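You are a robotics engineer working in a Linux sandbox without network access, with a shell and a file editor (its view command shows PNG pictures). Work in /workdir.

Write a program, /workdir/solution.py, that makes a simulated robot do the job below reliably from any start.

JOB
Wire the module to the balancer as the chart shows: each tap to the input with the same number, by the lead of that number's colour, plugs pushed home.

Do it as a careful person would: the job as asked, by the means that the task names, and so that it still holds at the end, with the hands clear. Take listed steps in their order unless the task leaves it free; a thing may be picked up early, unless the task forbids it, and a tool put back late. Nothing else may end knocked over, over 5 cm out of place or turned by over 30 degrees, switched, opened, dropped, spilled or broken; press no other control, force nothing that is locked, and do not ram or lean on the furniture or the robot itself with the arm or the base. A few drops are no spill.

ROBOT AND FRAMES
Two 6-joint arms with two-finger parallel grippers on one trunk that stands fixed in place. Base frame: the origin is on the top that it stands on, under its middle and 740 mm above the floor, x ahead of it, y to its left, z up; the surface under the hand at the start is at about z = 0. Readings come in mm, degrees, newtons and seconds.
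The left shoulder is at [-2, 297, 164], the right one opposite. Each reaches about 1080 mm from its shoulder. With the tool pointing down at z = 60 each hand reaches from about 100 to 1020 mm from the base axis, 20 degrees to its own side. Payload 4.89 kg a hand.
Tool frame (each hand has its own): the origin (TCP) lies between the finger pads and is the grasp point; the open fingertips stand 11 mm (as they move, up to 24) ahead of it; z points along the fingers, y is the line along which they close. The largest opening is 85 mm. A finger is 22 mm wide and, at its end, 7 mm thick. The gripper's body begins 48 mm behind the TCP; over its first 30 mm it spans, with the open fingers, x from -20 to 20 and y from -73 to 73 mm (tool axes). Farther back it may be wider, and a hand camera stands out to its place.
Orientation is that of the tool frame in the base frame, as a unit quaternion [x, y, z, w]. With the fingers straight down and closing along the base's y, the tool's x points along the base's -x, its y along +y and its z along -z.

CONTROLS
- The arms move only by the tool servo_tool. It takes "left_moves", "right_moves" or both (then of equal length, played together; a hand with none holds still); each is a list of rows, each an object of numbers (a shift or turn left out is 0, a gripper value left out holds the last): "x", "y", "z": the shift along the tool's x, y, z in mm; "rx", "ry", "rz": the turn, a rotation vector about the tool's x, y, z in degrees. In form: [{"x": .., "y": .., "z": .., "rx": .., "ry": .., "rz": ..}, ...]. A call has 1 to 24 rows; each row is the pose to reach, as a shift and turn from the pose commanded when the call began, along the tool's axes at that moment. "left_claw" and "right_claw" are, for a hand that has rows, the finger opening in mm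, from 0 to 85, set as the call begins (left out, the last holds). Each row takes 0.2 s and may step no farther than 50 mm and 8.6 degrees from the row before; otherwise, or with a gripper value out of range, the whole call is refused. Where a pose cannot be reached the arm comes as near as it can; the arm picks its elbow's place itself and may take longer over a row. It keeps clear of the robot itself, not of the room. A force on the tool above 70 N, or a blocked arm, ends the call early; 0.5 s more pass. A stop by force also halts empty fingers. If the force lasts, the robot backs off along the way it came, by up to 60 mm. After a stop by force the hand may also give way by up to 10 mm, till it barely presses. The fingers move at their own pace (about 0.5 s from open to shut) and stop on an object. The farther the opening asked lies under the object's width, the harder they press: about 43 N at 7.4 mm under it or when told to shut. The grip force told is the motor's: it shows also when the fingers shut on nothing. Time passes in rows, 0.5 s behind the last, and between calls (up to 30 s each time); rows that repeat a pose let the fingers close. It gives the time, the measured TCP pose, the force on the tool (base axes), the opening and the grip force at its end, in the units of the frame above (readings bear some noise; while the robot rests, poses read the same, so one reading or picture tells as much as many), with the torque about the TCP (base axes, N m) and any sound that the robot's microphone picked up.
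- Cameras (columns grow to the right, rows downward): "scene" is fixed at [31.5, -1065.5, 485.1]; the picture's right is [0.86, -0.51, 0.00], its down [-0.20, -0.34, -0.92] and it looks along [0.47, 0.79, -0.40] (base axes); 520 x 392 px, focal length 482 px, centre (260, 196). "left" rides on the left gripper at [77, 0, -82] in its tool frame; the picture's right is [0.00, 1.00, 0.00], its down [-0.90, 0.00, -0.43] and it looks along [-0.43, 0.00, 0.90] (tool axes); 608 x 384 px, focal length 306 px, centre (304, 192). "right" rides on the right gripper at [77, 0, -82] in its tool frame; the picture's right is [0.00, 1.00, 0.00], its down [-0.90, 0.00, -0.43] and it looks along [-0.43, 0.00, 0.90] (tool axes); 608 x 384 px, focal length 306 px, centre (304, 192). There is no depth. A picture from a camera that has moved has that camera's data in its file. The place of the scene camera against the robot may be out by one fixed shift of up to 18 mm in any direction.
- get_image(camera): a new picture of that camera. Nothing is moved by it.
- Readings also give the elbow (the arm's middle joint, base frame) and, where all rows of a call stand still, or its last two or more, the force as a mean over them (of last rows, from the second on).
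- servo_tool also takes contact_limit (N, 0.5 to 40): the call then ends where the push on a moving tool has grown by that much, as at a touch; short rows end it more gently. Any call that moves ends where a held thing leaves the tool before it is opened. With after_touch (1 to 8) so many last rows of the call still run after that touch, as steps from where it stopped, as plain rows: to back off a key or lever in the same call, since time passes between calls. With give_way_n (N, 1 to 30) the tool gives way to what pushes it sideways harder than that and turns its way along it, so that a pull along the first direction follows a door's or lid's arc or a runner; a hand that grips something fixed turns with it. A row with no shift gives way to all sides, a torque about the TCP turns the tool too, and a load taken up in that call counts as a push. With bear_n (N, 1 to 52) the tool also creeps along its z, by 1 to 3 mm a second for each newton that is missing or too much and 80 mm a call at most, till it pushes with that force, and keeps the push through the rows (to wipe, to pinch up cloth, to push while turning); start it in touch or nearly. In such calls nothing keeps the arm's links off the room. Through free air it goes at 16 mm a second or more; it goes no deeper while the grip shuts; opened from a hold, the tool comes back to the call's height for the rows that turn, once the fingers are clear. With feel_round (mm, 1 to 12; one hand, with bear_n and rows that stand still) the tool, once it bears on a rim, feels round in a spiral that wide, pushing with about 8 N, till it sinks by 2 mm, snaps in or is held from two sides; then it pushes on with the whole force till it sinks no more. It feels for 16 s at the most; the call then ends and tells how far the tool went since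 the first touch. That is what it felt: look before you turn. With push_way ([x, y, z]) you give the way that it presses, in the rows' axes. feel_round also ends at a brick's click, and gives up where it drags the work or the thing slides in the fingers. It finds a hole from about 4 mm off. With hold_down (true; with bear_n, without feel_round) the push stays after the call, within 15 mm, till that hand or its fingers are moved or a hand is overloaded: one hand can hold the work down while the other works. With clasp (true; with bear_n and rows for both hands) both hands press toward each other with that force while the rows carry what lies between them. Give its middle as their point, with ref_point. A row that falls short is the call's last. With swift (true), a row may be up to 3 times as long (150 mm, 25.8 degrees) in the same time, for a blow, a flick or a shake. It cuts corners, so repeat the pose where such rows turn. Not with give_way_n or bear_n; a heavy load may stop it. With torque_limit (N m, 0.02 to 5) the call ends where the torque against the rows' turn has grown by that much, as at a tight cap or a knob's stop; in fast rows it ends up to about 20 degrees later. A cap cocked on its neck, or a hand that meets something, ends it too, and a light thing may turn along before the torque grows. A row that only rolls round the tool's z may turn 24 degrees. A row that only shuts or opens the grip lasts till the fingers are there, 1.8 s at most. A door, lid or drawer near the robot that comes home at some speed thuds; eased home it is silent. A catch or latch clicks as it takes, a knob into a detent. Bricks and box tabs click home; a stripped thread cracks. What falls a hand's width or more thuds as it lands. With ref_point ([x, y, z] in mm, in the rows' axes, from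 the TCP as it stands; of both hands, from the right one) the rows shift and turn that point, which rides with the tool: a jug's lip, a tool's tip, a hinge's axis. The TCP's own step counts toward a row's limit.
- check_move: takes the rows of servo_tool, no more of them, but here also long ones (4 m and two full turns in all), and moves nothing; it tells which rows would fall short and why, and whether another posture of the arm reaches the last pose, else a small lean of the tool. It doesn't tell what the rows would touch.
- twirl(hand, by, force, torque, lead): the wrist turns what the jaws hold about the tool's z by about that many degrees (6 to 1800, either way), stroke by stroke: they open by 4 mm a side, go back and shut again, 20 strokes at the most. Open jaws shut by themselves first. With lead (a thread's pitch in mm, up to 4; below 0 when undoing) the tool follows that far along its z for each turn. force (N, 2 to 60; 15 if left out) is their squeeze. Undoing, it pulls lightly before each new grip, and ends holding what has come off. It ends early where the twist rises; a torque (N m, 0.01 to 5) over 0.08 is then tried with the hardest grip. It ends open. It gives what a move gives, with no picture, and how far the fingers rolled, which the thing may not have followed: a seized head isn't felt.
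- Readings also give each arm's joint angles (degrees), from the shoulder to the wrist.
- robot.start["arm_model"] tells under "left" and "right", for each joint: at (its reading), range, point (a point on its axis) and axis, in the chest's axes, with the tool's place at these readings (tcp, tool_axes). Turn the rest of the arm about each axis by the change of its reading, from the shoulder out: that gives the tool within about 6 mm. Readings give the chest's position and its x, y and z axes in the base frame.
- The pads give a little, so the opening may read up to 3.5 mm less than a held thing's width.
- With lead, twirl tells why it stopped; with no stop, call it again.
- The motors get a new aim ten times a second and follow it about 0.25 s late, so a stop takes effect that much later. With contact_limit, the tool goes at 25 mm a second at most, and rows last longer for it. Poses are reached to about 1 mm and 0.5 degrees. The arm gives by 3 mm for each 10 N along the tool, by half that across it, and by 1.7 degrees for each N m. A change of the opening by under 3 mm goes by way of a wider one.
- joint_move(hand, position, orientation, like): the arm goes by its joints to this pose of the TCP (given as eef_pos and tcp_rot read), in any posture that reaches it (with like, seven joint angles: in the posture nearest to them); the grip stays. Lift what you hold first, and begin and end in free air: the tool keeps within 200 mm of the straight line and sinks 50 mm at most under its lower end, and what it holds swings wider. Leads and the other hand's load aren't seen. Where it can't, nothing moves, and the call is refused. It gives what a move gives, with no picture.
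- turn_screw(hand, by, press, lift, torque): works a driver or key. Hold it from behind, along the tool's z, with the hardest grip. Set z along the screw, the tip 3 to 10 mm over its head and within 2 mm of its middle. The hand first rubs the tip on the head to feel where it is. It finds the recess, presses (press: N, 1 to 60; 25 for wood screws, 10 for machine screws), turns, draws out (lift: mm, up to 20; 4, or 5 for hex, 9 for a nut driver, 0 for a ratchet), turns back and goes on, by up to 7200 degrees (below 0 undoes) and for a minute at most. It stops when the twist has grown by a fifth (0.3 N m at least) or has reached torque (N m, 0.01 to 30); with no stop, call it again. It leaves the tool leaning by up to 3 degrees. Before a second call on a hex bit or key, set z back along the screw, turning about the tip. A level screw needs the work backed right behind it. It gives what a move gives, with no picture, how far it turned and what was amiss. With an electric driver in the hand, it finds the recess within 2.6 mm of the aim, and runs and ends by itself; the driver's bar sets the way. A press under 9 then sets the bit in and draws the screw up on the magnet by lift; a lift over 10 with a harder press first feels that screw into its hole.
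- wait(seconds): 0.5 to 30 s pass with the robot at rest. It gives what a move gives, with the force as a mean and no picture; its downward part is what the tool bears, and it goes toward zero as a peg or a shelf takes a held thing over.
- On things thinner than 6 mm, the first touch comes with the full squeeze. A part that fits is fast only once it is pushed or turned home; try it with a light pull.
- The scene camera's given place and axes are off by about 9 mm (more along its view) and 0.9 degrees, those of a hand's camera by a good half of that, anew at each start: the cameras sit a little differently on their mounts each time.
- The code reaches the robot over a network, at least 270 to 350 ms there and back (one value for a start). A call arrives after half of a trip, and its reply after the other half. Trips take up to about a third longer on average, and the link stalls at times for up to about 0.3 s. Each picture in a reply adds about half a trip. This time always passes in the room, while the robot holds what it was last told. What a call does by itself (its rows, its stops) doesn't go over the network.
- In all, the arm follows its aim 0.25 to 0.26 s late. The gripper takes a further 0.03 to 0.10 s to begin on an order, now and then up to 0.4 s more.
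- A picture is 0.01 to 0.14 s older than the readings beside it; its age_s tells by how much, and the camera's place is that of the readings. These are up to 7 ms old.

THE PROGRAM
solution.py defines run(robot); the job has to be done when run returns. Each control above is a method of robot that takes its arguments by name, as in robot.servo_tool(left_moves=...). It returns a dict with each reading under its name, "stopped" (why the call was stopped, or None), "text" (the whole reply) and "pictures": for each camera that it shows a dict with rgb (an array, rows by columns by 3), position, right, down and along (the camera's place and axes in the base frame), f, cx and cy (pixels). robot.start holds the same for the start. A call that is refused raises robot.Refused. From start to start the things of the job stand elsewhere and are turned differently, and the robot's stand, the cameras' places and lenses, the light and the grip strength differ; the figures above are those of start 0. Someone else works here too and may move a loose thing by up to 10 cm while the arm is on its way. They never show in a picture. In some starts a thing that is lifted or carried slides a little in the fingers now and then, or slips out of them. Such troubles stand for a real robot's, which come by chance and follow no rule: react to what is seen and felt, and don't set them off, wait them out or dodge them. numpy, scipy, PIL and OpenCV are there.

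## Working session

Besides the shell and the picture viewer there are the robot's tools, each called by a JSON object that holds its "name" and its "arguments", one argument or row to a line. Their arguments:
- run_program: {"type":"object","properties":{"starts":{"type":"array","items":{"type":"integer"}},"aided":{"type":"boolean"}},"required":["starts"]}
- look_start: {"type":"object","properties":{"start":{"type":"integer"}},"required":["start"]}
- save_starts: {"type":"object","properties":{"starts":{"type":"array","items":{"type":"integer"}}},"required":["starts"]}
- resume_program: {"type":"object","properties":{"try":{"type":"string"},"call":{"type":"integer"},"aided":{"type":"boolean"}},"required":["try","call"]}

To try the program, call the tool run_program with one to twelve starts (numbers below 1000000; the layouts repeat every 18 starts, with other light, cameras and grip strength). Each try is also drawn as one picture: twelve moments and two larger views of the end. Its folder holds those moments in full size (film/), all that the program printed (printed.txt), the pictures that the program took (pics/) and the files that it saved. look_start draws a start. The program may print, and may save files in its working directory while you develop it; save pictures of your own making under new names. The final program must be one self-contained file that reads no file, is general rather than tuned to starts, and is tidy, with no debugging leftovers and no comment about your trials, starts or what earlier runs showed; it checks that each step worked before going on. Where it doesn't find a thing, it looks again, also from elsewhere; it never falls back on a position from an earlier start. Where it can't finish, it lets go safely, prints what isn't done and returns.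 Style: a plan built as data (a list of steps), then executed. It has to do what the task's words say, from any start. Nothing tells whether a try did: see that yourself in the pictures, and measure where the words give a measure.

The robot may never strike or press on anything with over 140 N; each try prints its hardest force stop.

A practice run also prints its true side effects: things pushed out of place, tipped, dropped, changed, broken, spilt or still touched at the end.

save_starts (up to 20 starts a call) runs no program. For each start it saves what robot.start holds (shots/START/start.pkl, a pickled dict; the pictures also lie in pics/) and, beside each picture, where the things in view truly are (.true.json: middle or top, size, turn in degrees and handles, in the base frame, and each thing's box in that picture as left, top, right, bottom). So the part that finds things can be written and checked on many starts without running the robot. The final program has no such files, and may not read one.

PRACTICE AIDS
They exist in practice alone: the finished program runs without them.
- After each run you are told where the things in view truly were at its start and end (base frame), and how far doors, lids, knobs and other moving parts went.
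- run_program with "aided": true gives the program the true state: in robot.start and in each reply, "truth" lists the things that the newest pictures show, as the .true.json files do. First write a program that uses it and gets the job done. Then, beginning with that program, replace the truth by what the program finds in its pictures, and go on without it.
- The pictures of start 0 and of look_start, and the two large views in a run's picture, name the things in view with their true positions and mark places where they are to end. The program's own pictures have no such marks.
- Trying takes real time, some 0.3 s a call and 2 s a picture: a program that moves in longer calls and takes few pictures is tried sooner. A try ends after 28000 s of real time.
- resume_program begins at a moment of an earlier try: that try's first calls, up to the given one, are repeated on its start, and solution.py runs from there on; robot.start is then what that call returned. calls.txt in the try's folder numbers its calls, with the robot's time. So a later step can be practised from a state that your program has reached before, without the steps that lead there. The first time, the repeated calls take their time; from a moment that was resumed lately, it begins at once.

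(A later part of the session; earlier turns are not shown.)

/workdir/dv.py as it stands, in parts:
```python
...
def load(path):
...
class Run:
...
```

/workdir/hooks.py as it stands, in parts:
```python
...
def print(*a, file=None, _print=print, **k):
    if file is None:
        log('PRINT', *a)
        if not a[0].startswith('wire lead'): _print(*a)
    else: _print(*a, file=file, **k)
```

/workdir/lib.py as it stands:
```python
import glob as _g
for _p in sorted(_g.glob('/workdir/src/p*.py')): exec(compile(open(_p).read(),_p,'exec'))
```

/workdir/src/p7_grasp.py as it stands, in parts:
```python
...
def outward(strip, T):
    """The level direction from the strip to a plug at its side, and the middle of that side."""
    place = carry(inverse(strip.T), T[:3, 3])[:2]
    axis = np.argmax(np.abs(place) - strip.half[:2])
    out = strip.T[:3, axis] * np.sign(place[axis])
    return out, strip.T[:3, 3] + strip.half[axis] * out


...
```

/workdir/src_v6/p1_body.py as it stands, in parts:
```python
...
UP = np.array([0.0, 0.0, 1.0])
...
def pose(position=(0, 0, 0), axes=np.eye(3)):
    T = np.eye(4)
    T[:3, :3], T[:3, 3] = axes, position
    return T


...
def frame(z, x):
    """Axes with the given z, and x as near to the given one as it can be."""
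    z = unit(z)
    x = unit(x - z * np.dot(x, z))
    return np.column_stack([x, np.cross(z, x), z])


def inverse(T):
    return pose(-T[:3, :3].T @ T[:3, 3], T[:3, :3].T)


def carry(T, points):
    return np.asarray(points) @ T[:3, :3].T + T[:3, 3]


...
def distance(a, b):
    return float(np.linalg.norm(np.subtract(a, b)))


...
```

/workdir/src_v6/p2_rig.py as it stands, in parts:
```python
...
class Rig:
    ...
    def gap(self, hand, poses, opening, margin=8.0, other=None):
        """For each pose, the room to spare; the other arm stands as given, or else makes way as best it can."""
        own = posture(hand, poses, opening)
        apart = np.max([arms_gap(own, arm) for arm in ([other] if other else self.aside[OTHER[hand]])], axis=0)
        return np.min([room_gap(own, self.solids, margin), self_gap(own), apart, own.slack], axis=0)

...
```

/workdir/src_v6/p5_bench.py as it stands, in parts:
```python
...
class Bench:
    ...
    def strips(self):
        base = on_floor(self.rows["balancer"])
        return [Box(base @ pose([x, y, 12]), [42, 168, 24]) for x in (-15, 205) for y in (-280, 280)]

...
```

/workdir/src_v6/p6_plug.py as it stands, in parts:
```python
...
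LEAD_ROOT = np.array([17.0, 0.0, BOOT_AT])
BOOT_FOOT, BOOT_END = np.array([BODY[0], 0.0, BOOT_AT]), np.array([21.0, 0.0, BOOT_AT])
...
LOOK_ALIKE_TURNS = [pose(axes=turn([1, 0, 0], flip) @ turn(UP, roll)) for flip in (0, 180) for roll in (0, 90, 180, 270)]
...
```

View /workdir/v/a.png

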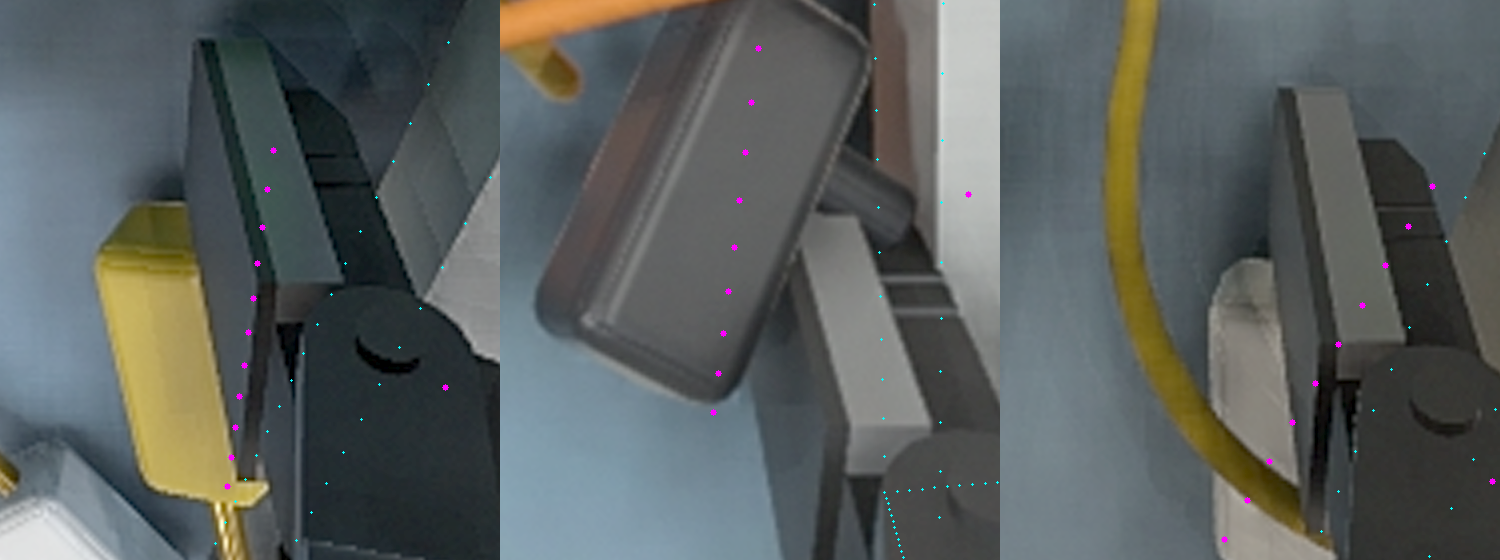

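```bash
cd /workdir && cat > t42.py <<'E'
from dv import *
import glob,sys
KNOWN = {1:[('green',(393,-326,17))], 2:[('yellow',(228,-470,10))], 3:[('white',(449,-328,10)),('yellow',(225,-250,12))], 5:[('white',(177,-262,12))], 8:[('black',(515,317,20))], 9:[('blue',(509,-425,13))], 12:[('green',(447,-1,15))]}
for lay in map(int,sys.argv[1:]):
  for colour,p in KNOWN[lay]:
    print('==',lay,colour)
    for run in ('024','026','027','029'):
        name=f'{run}_start{lay}'
        try: r=Run(name); f=open(f'runs/{name}/fits.pkl','rb')
        except Exception: continue
        fits=[]
        try:
            while 1: fits.append(pickle.load(f))
        except EOFError: pass
        strip=min(r.b.strips(),key=lambda s:s.gap(np.array(p,float))); out,wall=outward(strip,pose(p)); F=pose(wall*[1,1,0],frame(UP,out)); o=[]
        for x in fits:
            if x['colour']==colour and x['what']=='fit' and x['q']>0.5 and distance(x['T'][:3,3],p)<50:
                T=min((x['T'] @ roll for roll in LOOK_ALIKE_TURNS[:4]), key=lambda T: max(strip.gap(carry(T, LEAD_ROOT)), 5)); L=inverse(F)@T
                o.append('[%d: piv %.0f,%.0f,%.0f roll %.0f pitch %.0f yaw %.0f]'%(x['views'][0],*carry(L,BOOT_END),-np.degrees(np.arcsin(L[2,0])),np.degrees(np.arcsin(L[2,2])),np.degrees(np.arcsin(L[0,2]))))
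        print(run,*o[:7])
E
python3 t42.py 1 3 5 8 12 2 9
```

```text
== 1 green
024 [16: piv -8,-12,17 roll -14 pitch -25 yaw -9] [30: piv -7,-8,17 roll -12 pitch -26 yaw -9] [35: piv -6,-8,18 roll -14 pitch -28 yaw -8] [40: piv -6,-8,17 roll -12 pitch -27 yaw -8] [45: piv -6,-9,19 roll -14 pitch -29 yaw -6]
026 [16: piv -8,-11,17 roll -13 pitch -25 yaw -9] [23: piv -6,-8,17 roll -8 pitch -30 yaw -7] [30: piv -6,-9,18 roll -9 pitch -31 yaw -3] [35: piv -6,-9,18 roll -10 pitch -31 yaw -3] [42: piv -6,-9,18 roll -7 pitch -36 yaw -1] [49: piv -6,-9,19 roll -9 pitch -33 yaw -2] [56: piv -6,-9,19 roll -9 pitch -34 yaw -2]
027 [16: piv -8,-11,17 roll -14 pitch -26 yaw -9] [23: piv -3,-10,23 roll -22 pitch -20 yaw 16] [29: piv -4,-8,19 roll -15 pitch -30 yaw 10] [37: piv -5,-8,19 roll -11 pitch -33 yaw 12]
029 [16: piv -8,-12,17 roll -14 pitch -25 yaw -9] [22: piv 4,-34,25 roll -43 pitch -24 yaw -66] [22: piv 4,-35,25 roll -42 pitch -23 yaw -67] [28: piv 2,-32,26 roll -47 pitch -27 yaw -63] [28: piv 3,-32,27 roll -47 pitch -27 yaw -63] [28: piv 3,-32,27 roll -47 pitch -27 yaw -63] [35: piv 3,-32,26 roll -47 pitch -27 yaw -63]
== 3 white
024 [16: piv -10,39,18 roll -22 pitch 7 yaw 3] [21: piv -10,38,15 roll 43 pitch 12 yaw -6] [26: piv -9,38,14 roll 46 pitch 11 yaw -5] [26: piv -12,39,19 roll 32 pitch 11 yaw -6] [33: piv -12,39,22 roll 29 pitch 21 yaw -7] [48: piv -12,40,23 roll 27 pitch 19 yaw -9] [54: piv -10,38,22 roll 23 pitch -19 yaw -3]
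026 [16: piv -10,39,18 roll -21 pitch 6 yaw 3] [23: piv -8,38,16 roll 45 pitch 7 yaw -0] [23: piv -7,39,16 roll 46 pitch 7 yaw -0] [23: piv -7,39,16 roll 47 pitch 7 yaw -0] [31: piv -9,46,16 roll 56 pitch 2 yaw -63] [31: piv -9,46,16 roll 57 pitch 2 yaw -63] [31: piv -8,47,15 roll 59 pitch 2 yaw -64]
027 [16: piv -10,39,18 roll -21 pitch 6 yaw 3] [23: piv -9,39,15 roll -8 pitch -26 yaw 7] [30: piv -5,39,23 roll -38 pitch 3 yaw 4] [35: piv -7,38,21 roll -34 pitch 2 yaw 4]
029 [16: piv -10,39,18 roll -21 pitch 7 yaw 3] [22: piv -10,39,18 roll -18 pitch 9 yaw 3]
== 3 yellow
024 [64: piv -4,-19,20 roll -17 pitch 19 yaw 20] [74: piv -4,-19,19 roll -13 pitch 17 yaw 20] [74: piv -4,-19,20 roll -15 pitch 17 yaw 19] [80: piv -4,-19,19 roll -13 pitch 18 yaw 20]
026 [39: piv -4,-19,18 roll -13 pitch 16 yaw 19] [46: piv -4,-19,20 roll -12 pitch 23 yaw 16] [53: piv -4,-19,21 roll -11 pitch 26 yaw 14] [60: piv -4,-20,21 roll -10 pitch 27 yaw 13] [67: piv -4,-19,20 roll -9 pitch 28 yaw 13] [74: piv -4,-20,20 roll -10 pitch 28 yaw 13] [81: piv -4,-19,20 roll -9 pitch 28 yaw 13]
027 [40: piv -4,-19,20 roll -16 pitch 18 yaw 20] [45: piv -4,-19,18 roll -13 pitch 17 yaw 19] [50: piv -4,-19,17 roll -11 pitch 17 yaw 19] [55: piv -4,-18,18 roll -13 pitch 18 yaw 19]
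029
== 5 white
024 [17: piv -7,44,17 roll -16 pitch 7 yaw 11] [22: piv -6,43,19 roll -11 pitch 20 yaw 15] [27: piv -6,43,18 roll -9 pitch 17 yaw 15] [32: piv -6,44,17 roll -11 pitch 17 yaw 15] [32: piv -6,44,18 roll -13 pitch 17 yaw 15] [32: piv -6,44,19 roll -13 pitch 17 yaw 15] [39: piv -6,44,17 roll -3 pitch 19 yaw 15]
026 [17: piv -7,44,18 roll -18 pitch 7 yaw 11] [24: piv -7,44,17 roll -6 pitch 20 yaw 15] [31: piv -7,44,18 roll -6 pitch 22 yaw 15] [38: piv -6,43,20 roll -12 pitch 23 yaw 16]
027 [17: piv -7,44,19 roll -20 pitch 7 yaw 11] [24: piv -7,45,16 roll -15 pitch -16 yaw 6] [31: piv 1,46,20 roll 5 pitch 10 yaw 29] [37: piv 1,46,23 roll 2 pitch 5 yaw 26]
029 [17: piv -7,44,17 roll -16 pitch 6 yaw 11] [17: piv -7,44,17 roll -16 pitch 6 yaw 10] [17: piv -7,44,17 roll -16 pitch 6 yaw 11] [25: piv -10,39,17 roll 21 pitch 69 yaw -20] [30: piv -10,39,17 roll 21 pitch 69 yaw -20] [36: piv -9,40,17 roll 21 pitch 69 yaw -21]
== 8 black
024 [16: piv -5,33,11 roll 14 pitch 3 yaw -9] [16: piv -5,34,13 roll 11 pitch 3 yaw -9] [16: piv -6,34,15 roll 5 pitch 4 yaw -8] [30: piv -6,35,15 roll 9 pitch -20 yaw -10] [35: piv -1,40,20 roll 46 pitch -43 yaw 24]
026 [16: piv -6,34,16 roll 3 pitch 3 yaw -8] [16: piv -6,34,15 roll 4 pitch 3 yaw -8] [24: piv -5,35,16 roll 16 pitch -3 yaw -5] [31: piv -5,35,16 roll 17 pitch -4 yaw -5] [38: piv -5,35,16 roll 16 pitch -4 yaw -4] [45: piv -5,35,16 roll 19 pitch -5 yaw -3] [45: piv -6,35,17 roll 18 pitch -7 yaw -2]
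027 [16: piv -6,33,15 roll 4 pitch 3 yaw -9] [23: piv -7,35,15 roll 5 pitch -44 yaw -9] [28: piv -6,35,15 roll 9 pitch -42 yaw -8] [33: piv -5,35,13 roll 13 pitch -41 yaw -8]
029 [19: piv -6,33,16 roll 1 pitch 2 yaw -8] [19: piv -5,33,13 roll 9 pitch 2 yaw -9] [26: piv -2,41,18 roll 12 pitch -59 yaw -6] [32: piv -1,37,22 roll 20 pitch -63 yaw 24] [38: piv -1,36,23 roll 31 pitch -53 yaw 30]
== 12 green
024 [16: piv -10,-79,20 roll -14 pitch -4 yaw -25] [16: piv -10,-79,21 roll -17 pitch -4 yaw -25] [22: piv -11,-77,23 roll 2 pitch 4 yaw -36] [27: piv 1,-82,5 roll 1 pitch 0 yaw 77] [41: piv 17,-104,8 roll -4 pitch 2 yaw -20]
026 [16: piv -10,-79,20 roll -13 pitch -4 yaw -25] [16: piv -10,-79,21 roll -17 pitch -4 yaw -25] [24: piv -10,-78,23 roll -2 pitch -7 yaw -32] [29: piv -9,-78,24 roll 12 pitch 7 yaw 3] [36: piv -10,-78,27 roll 7 pitch 18 yaw 7] [41: piv -10,-77,28 roll 6 pitch 28 yaw 4] [48: piv 0,-77,28 roll -9 pitch 70 yaw 18]
027 [16: piv -10,-79,21 roll -17 pitch -3 yaw -25] [16: piv -10,-79,21 roll -18 pitch -4 yaw -25] [24: piv 16,-55,7 roll -0 pitch 1 yaw -41]
029 [16: piv -10,-78,20 roll -14 pitch -4 yaw -25] [16: piv -10,-79,22 roll -17 pitch -4 yaw -25] [23: piv -10,-78,19 roll -11 pitch -1 yaw -29] [23: piv -10,-79,22 roll -18 pitch -2 yaw -29] [30: piv -11,-79,20 roll -13 pitch -6 yaw -31] [30: piv -10,-79,21 roll -16 pitch -5 yaw -31] [30: piv -10,-79,22 roll -17 pitch -6 yaw -31]
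== 2 yellow
024 [16: piv -10,-5,16 roll -14 pitch 6 yaw -9] [21: piv -10,-5,14 roll -7 pitch -7 yaw -13] [26: piv -11,-4,15 roll -8 pitch -13 yaw -10] [26: piv -11,-5,14 roll -6 pitch -12 yaw -11] [41: piv -11,-4,14 roll -9 pitch -22 yaw -12] [46: piv -11,-4,15 roll -9 pitch -22 yaw -13]
026 [16: piv -10,-5,10 roll -0 pitch 6 yaw -10] [21: piv -10,-5,21 roll -2 pitch 8 yaw -19] [21: piv -10,-5,18 roll 4 pitch 9 yaw -19] [21: piv -10,-5,18 roll 5 pitch 9 yaw -19] [30: piv -10,-6,19 roll 42 pitch 15 yaw -39]
027 [16: piv -10,-5,11 roll -2 pitch 6 yaw -10] [24: piv -12,-8,13 roll -5 pitch -29 yaw -8] [29: piv -12,-6,17 roll -12 pitch -27 yaw -7] [36: piv -12,-7,15 roll -7 pitch -31 yaw -12]
029 [16: piv -10,-5,15 roll -13 pitch 9 yaw -9] [21: piv -10,-5,15 roll -15 pitch 8 yaw -9] [26: piv -10,-5,11 roll -0 pitch 6 yaw -10] [31: piv -10,-5,15 roll -11 pitch 7 yaw -9]
== 9 blue
024 [16: piv -11,-54,14 roll -7 pitch -6 yaw 0] [16: piv -11,-55,16 roll -14 pitch -5 yaw 2] [16: piv -11,-55,16 roll -14 pitch -6 yaw 1] [23: piv -9,-52,18 roll 17 pitch -13 yaw 5] [28: piv -8,-54,20 roll 51 pitch 5 yaw 37] [33: piv -5,-53,17 roll 61 pitch 6 yaw 39] [45: piv -5,-53,17 roll 62 pitch 7 yaw 36]
026 [16: piv -11,-55,19 roll -21 pitch -6 yaw 2] [23: piv -8,-54,16 roll 55 pitch -2 yaw 26] [29: piv -13,-56,21 roll 60 pitch -22 yaw -13] [34: piv -13,-56,21 roll 51 pitch -13 yaw -19] [39: piv -14,-56,21 roll 50 pitch -11 yaw -19]
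027 [16: piv -11,-55,19 roll -20 pitch -6 yaw 2] [25: piv -14,-55,21 roll 2 pitch 38 yaw -1] [30: piv -13,-56,19 roll 7 pitch 37 yaw -2] [35: piv -13,-56,19 roll 6 pitch 37 yaw -1] [35: piv -14,-55,21 roll 2 pitch 39 yaw -0]
029 [16: piv -11,-55,18 roll -18 pitch -6 yaw 2] [21: piv -11,-55,19 roll -19 pitch -7 yaw 3] [26: piv -11,-54,18 roll -17 pitch -3 yaw 3] [31: piv -10,-55,20 roll -22 pitch -5 yaw 3]
```

```bash
cd /workdir && grep "  fit" runs/029_start1/log.txt | cut -c1-150 | head -4; python3 cw.py 5 55 1:400,-305,17:16,22,23,24,28 5:177,-262,14:25,26 8:510,310,25:26,27,28; sed -n '/^def face_options/,/^@functools/p' src_v4/p7_grasp.py; sed -n '/def ways_along/,/def wire/p' src_v4/p9_job.py
```

```text
58#39   fit green [16, 17, 18] [ 395.1 -323.5   15.4] q 0.91 lead 0.07 pin z -0.42 boot z 0.24 root -4.08
96#60   fit green [22, 23, 24] [ 390.3 -308.    13.7] q 0.62 lead 0.01 pin z -0.41 boot z 0.6 root 7.38
100#62   fit green [22, 23, 24, 25] [ 390.2 -308.2   14. ] q 0.62 lead 0.03 pin z -0.4 boot z 0.63 root 7.23
132#82   fit green [28, 29, 30] [ 391.  -309.3   14.5] q 0.6 lead 0.02 pin z -0.45 boot z -0.51 root 14.63
def face_options(T, kind, closing, middle, places, least):
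    """Ways to close on two opposite faces of a plug's body, covering at least so much of each.

    The places are those of the fingertips: how far aside of the middle, and how far past it."""
    axis, options = np.abs(closing @ T[:3, :3]).argmax(), []
    cells, tip = (np.indices((12, 12)).reshape(2, -1).T - 5.5) / 6, fingertip(2 * BODY[axis])
    faces = carry(T, [np.insert(cells, axis, side, axis=1) * BODY for side in (-1, 1)])
    middle = middle + closing * ((T[:3, 3] - middle) @ closing)
    for lean, side, (aside, depth) in itertools.product(range(-48, 49, 12), (-1, 1), places):
        z = turn(closing, lean) @ frame(closing, -UP)[:, 0]
        x = side * np.cross(closing, z)
        tool = reaching(middle + aside * x, z, x, depth + TIP - tip)
        local = carry(inverse(tool), faces)
        cover = np.mean((np.abs(local[..., 0]) < 11) & (local[..., 2] < tip), axis=1).min()
        if cover > least:
            off_root = abs(carry(inverse(tool) @ T, LEAD_ROOT)[0]) * (kind == "sides")
            options.append((kind, tool, OPENINGS[kind], 0.4 * off_root - 25 * cover + 60 * (1 - abs(closing @ T[:3, axis]))))
    return options


def end_options(T):
    """Ways to take a plug's body by its two ends, with one finger above its pin or beside it."""
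    places = [(aside, -2.3) for aside in (0, -4, 4, -7, 7)] + list(itertools.product((-14, 14), (3, 7)))
    closings = [unit(T[:3, 2] * [1, 1, level]) for level in ((1, 0.5, 0) if -0.55 < T[2, 2] < -0.15 else (1,))]
    return [option for closing in closings for option in face_options(T, "ends", closing, carry(T, UP * BODY), places, 0.2)]


def side_options(T):
    """Ways to take a plug's body deep between the fingers by its narrow sides."""
    return face_options(T, "sides", T[:3, 1], T[:3, 3], list(itertools.product((0, -4, 4), range(4, 17, 2))), 0.52)


@functools.cache
    def ways_along(self, lead, strip, point):
        """The directions along the strip in which no plug stands near this point."""
        standing = [spot for other in self.leads if self.open_sockets(other)
                    for spot in self.bench.standing_spots(self.views, other.colour) if distance(spot, point) > 20]
        outward = strip.T[:3, 1] * np.sign(carry(inverse(strip.T), point)[1]) * (-1) ** lead.tugs
        return [way for way in (outward, -outward) if all(distance(spot, point + 55 * way) > 62 for spot in standing)]

    def freeing_grasp(self, lead, T, strip, points, own):
        """A grasp that is firm enough to pull the plug along the strip, or else one to set it on the strip, or None."""
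        handler, rated = self.handler, []
        for grasp in rank_grasps(self.rig, T, side_options(T), points, own)[:60]:
            if handler.squaring(grasp.hand, grasp.T, T, strip):
                rated.append((grasp.merit + 12, grasp))
        for grasp in rank_grasps(self.rig, T, end_options(T), points, own, 500)[:150]:
            rated.append((grasp.merit - 0.25 * handler.mounting(grasp.hand, grasp.T, T, strip)[1], grasp))
        return max(rated, key=lambda option: option[0] - 5 * lead.repeats(T[:3, 3], option[1]), default=(0, None))[1]

    def free(self, lead, T, views, find):
        """Work a pinched lead loose and lay its plug down, or take the plug one step toward that."""
        handler, point = self.handler, T[:3, 3]
        strip, (points, own) = self.strip_beside(point), clutter(views, T, lead.colour, 60)
        fitted, T = T, min((T @ roll for roll in LOOK_ALIKE_TURNS[:4]), key=lambda T: max(strip.gap(carry(T, LEAD_ROOT)), 5))
        grasp = self.freeing_grasp(lead, T, strip, points, own)
        if grasp is None:
            return self.connect(lead, fitted, views, find)
        with self.attempt(lead, point, grasp):
            handler.seize(grasp, T, lead.colour, lead_course(T, points[own], find.mate), find.anchor)
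            if not handler.comes_up(7):
                if grasp.kind == "ends":
                    lead.failures.append((point, grasp.T))
                    lead.hints = [handler.set_on(strip)]
                    return
                ways = self.ways_along(lead, strip, point)
                lead.tugs += 1
                handler.work_free(strip, ways)
            lead.pinched, lead.tugs = None, 0
            self.lay_down(lead, point)

    def wire(self, number, hard_cases):
```

View /workdir/v/a.png

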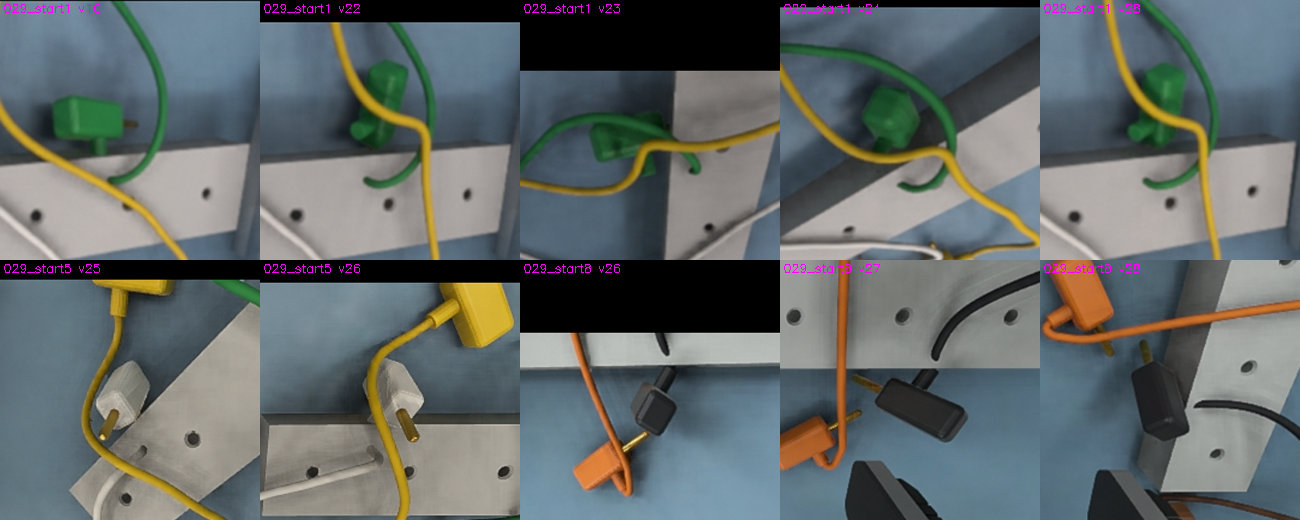

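```bash
cd /workdir && ls && wc -l src/*.py src_v4/*.py
```

```text
ba0.py
ba1.py
build.py
calib0.pkl
cur
cv.py
cw.py
dv.py
e1.py
e10.py
e11.py
e2.py
e3.py
e4.py
e5.py
e6.py
e7.py
e8.py
e9.py
ed.py
exp_base.py
fake.py
fits.pkl
hooks.py
hv.py
kin0.py
layouts.pkl
lg.py
lib.py
mont.py
pics
rect.py
runs
shots
snagposes.pkl
snags.pkl
solution.py
src
src_v1
src_v2
src_v3
src_v4
src_v5
src_v6
start0
t1.py
t10.py
t11.py
t12.py
t13.py
t2.py
t20.py
t21.py
t22.py
t23.py
t24.py
t25.py
t26.py
t27.py
t28.py
t3.py
t30.py
t31.py
t32.py
t33.py
t34.py
t35.py
t36.py
t37.py
t38.py
t39.py
t4.py
t40.py
t41.py
t42.py
t4b.py
t5.py
t6.py
t7.py
t8.py
t9.py
v
vs.py
   287 src/p1_body.py
   261 src/p2_rig.py
   174 src/p3_view.py
   107 src/p4_paint.py
   312 src/p5_bench.py
   182 src/p6_plug.py
   230 src/p7_grasp.py
   519 src/p8_hands.py
   323 src/p9_job.py
   287 src_v4/p1_body.py
   261 src_v4/p2_rig.py
   174 src_v4/p3_view.py
   107 src_v4/p4_paint.py
   312 src_v4/p5_bench.py
   181 src_v4/p6_plug.py
   199 src_v4/p7_grasp.py
   484 src_v4/p8_hands.py
   332 src_v4/p9_job.py
  4732 total
```

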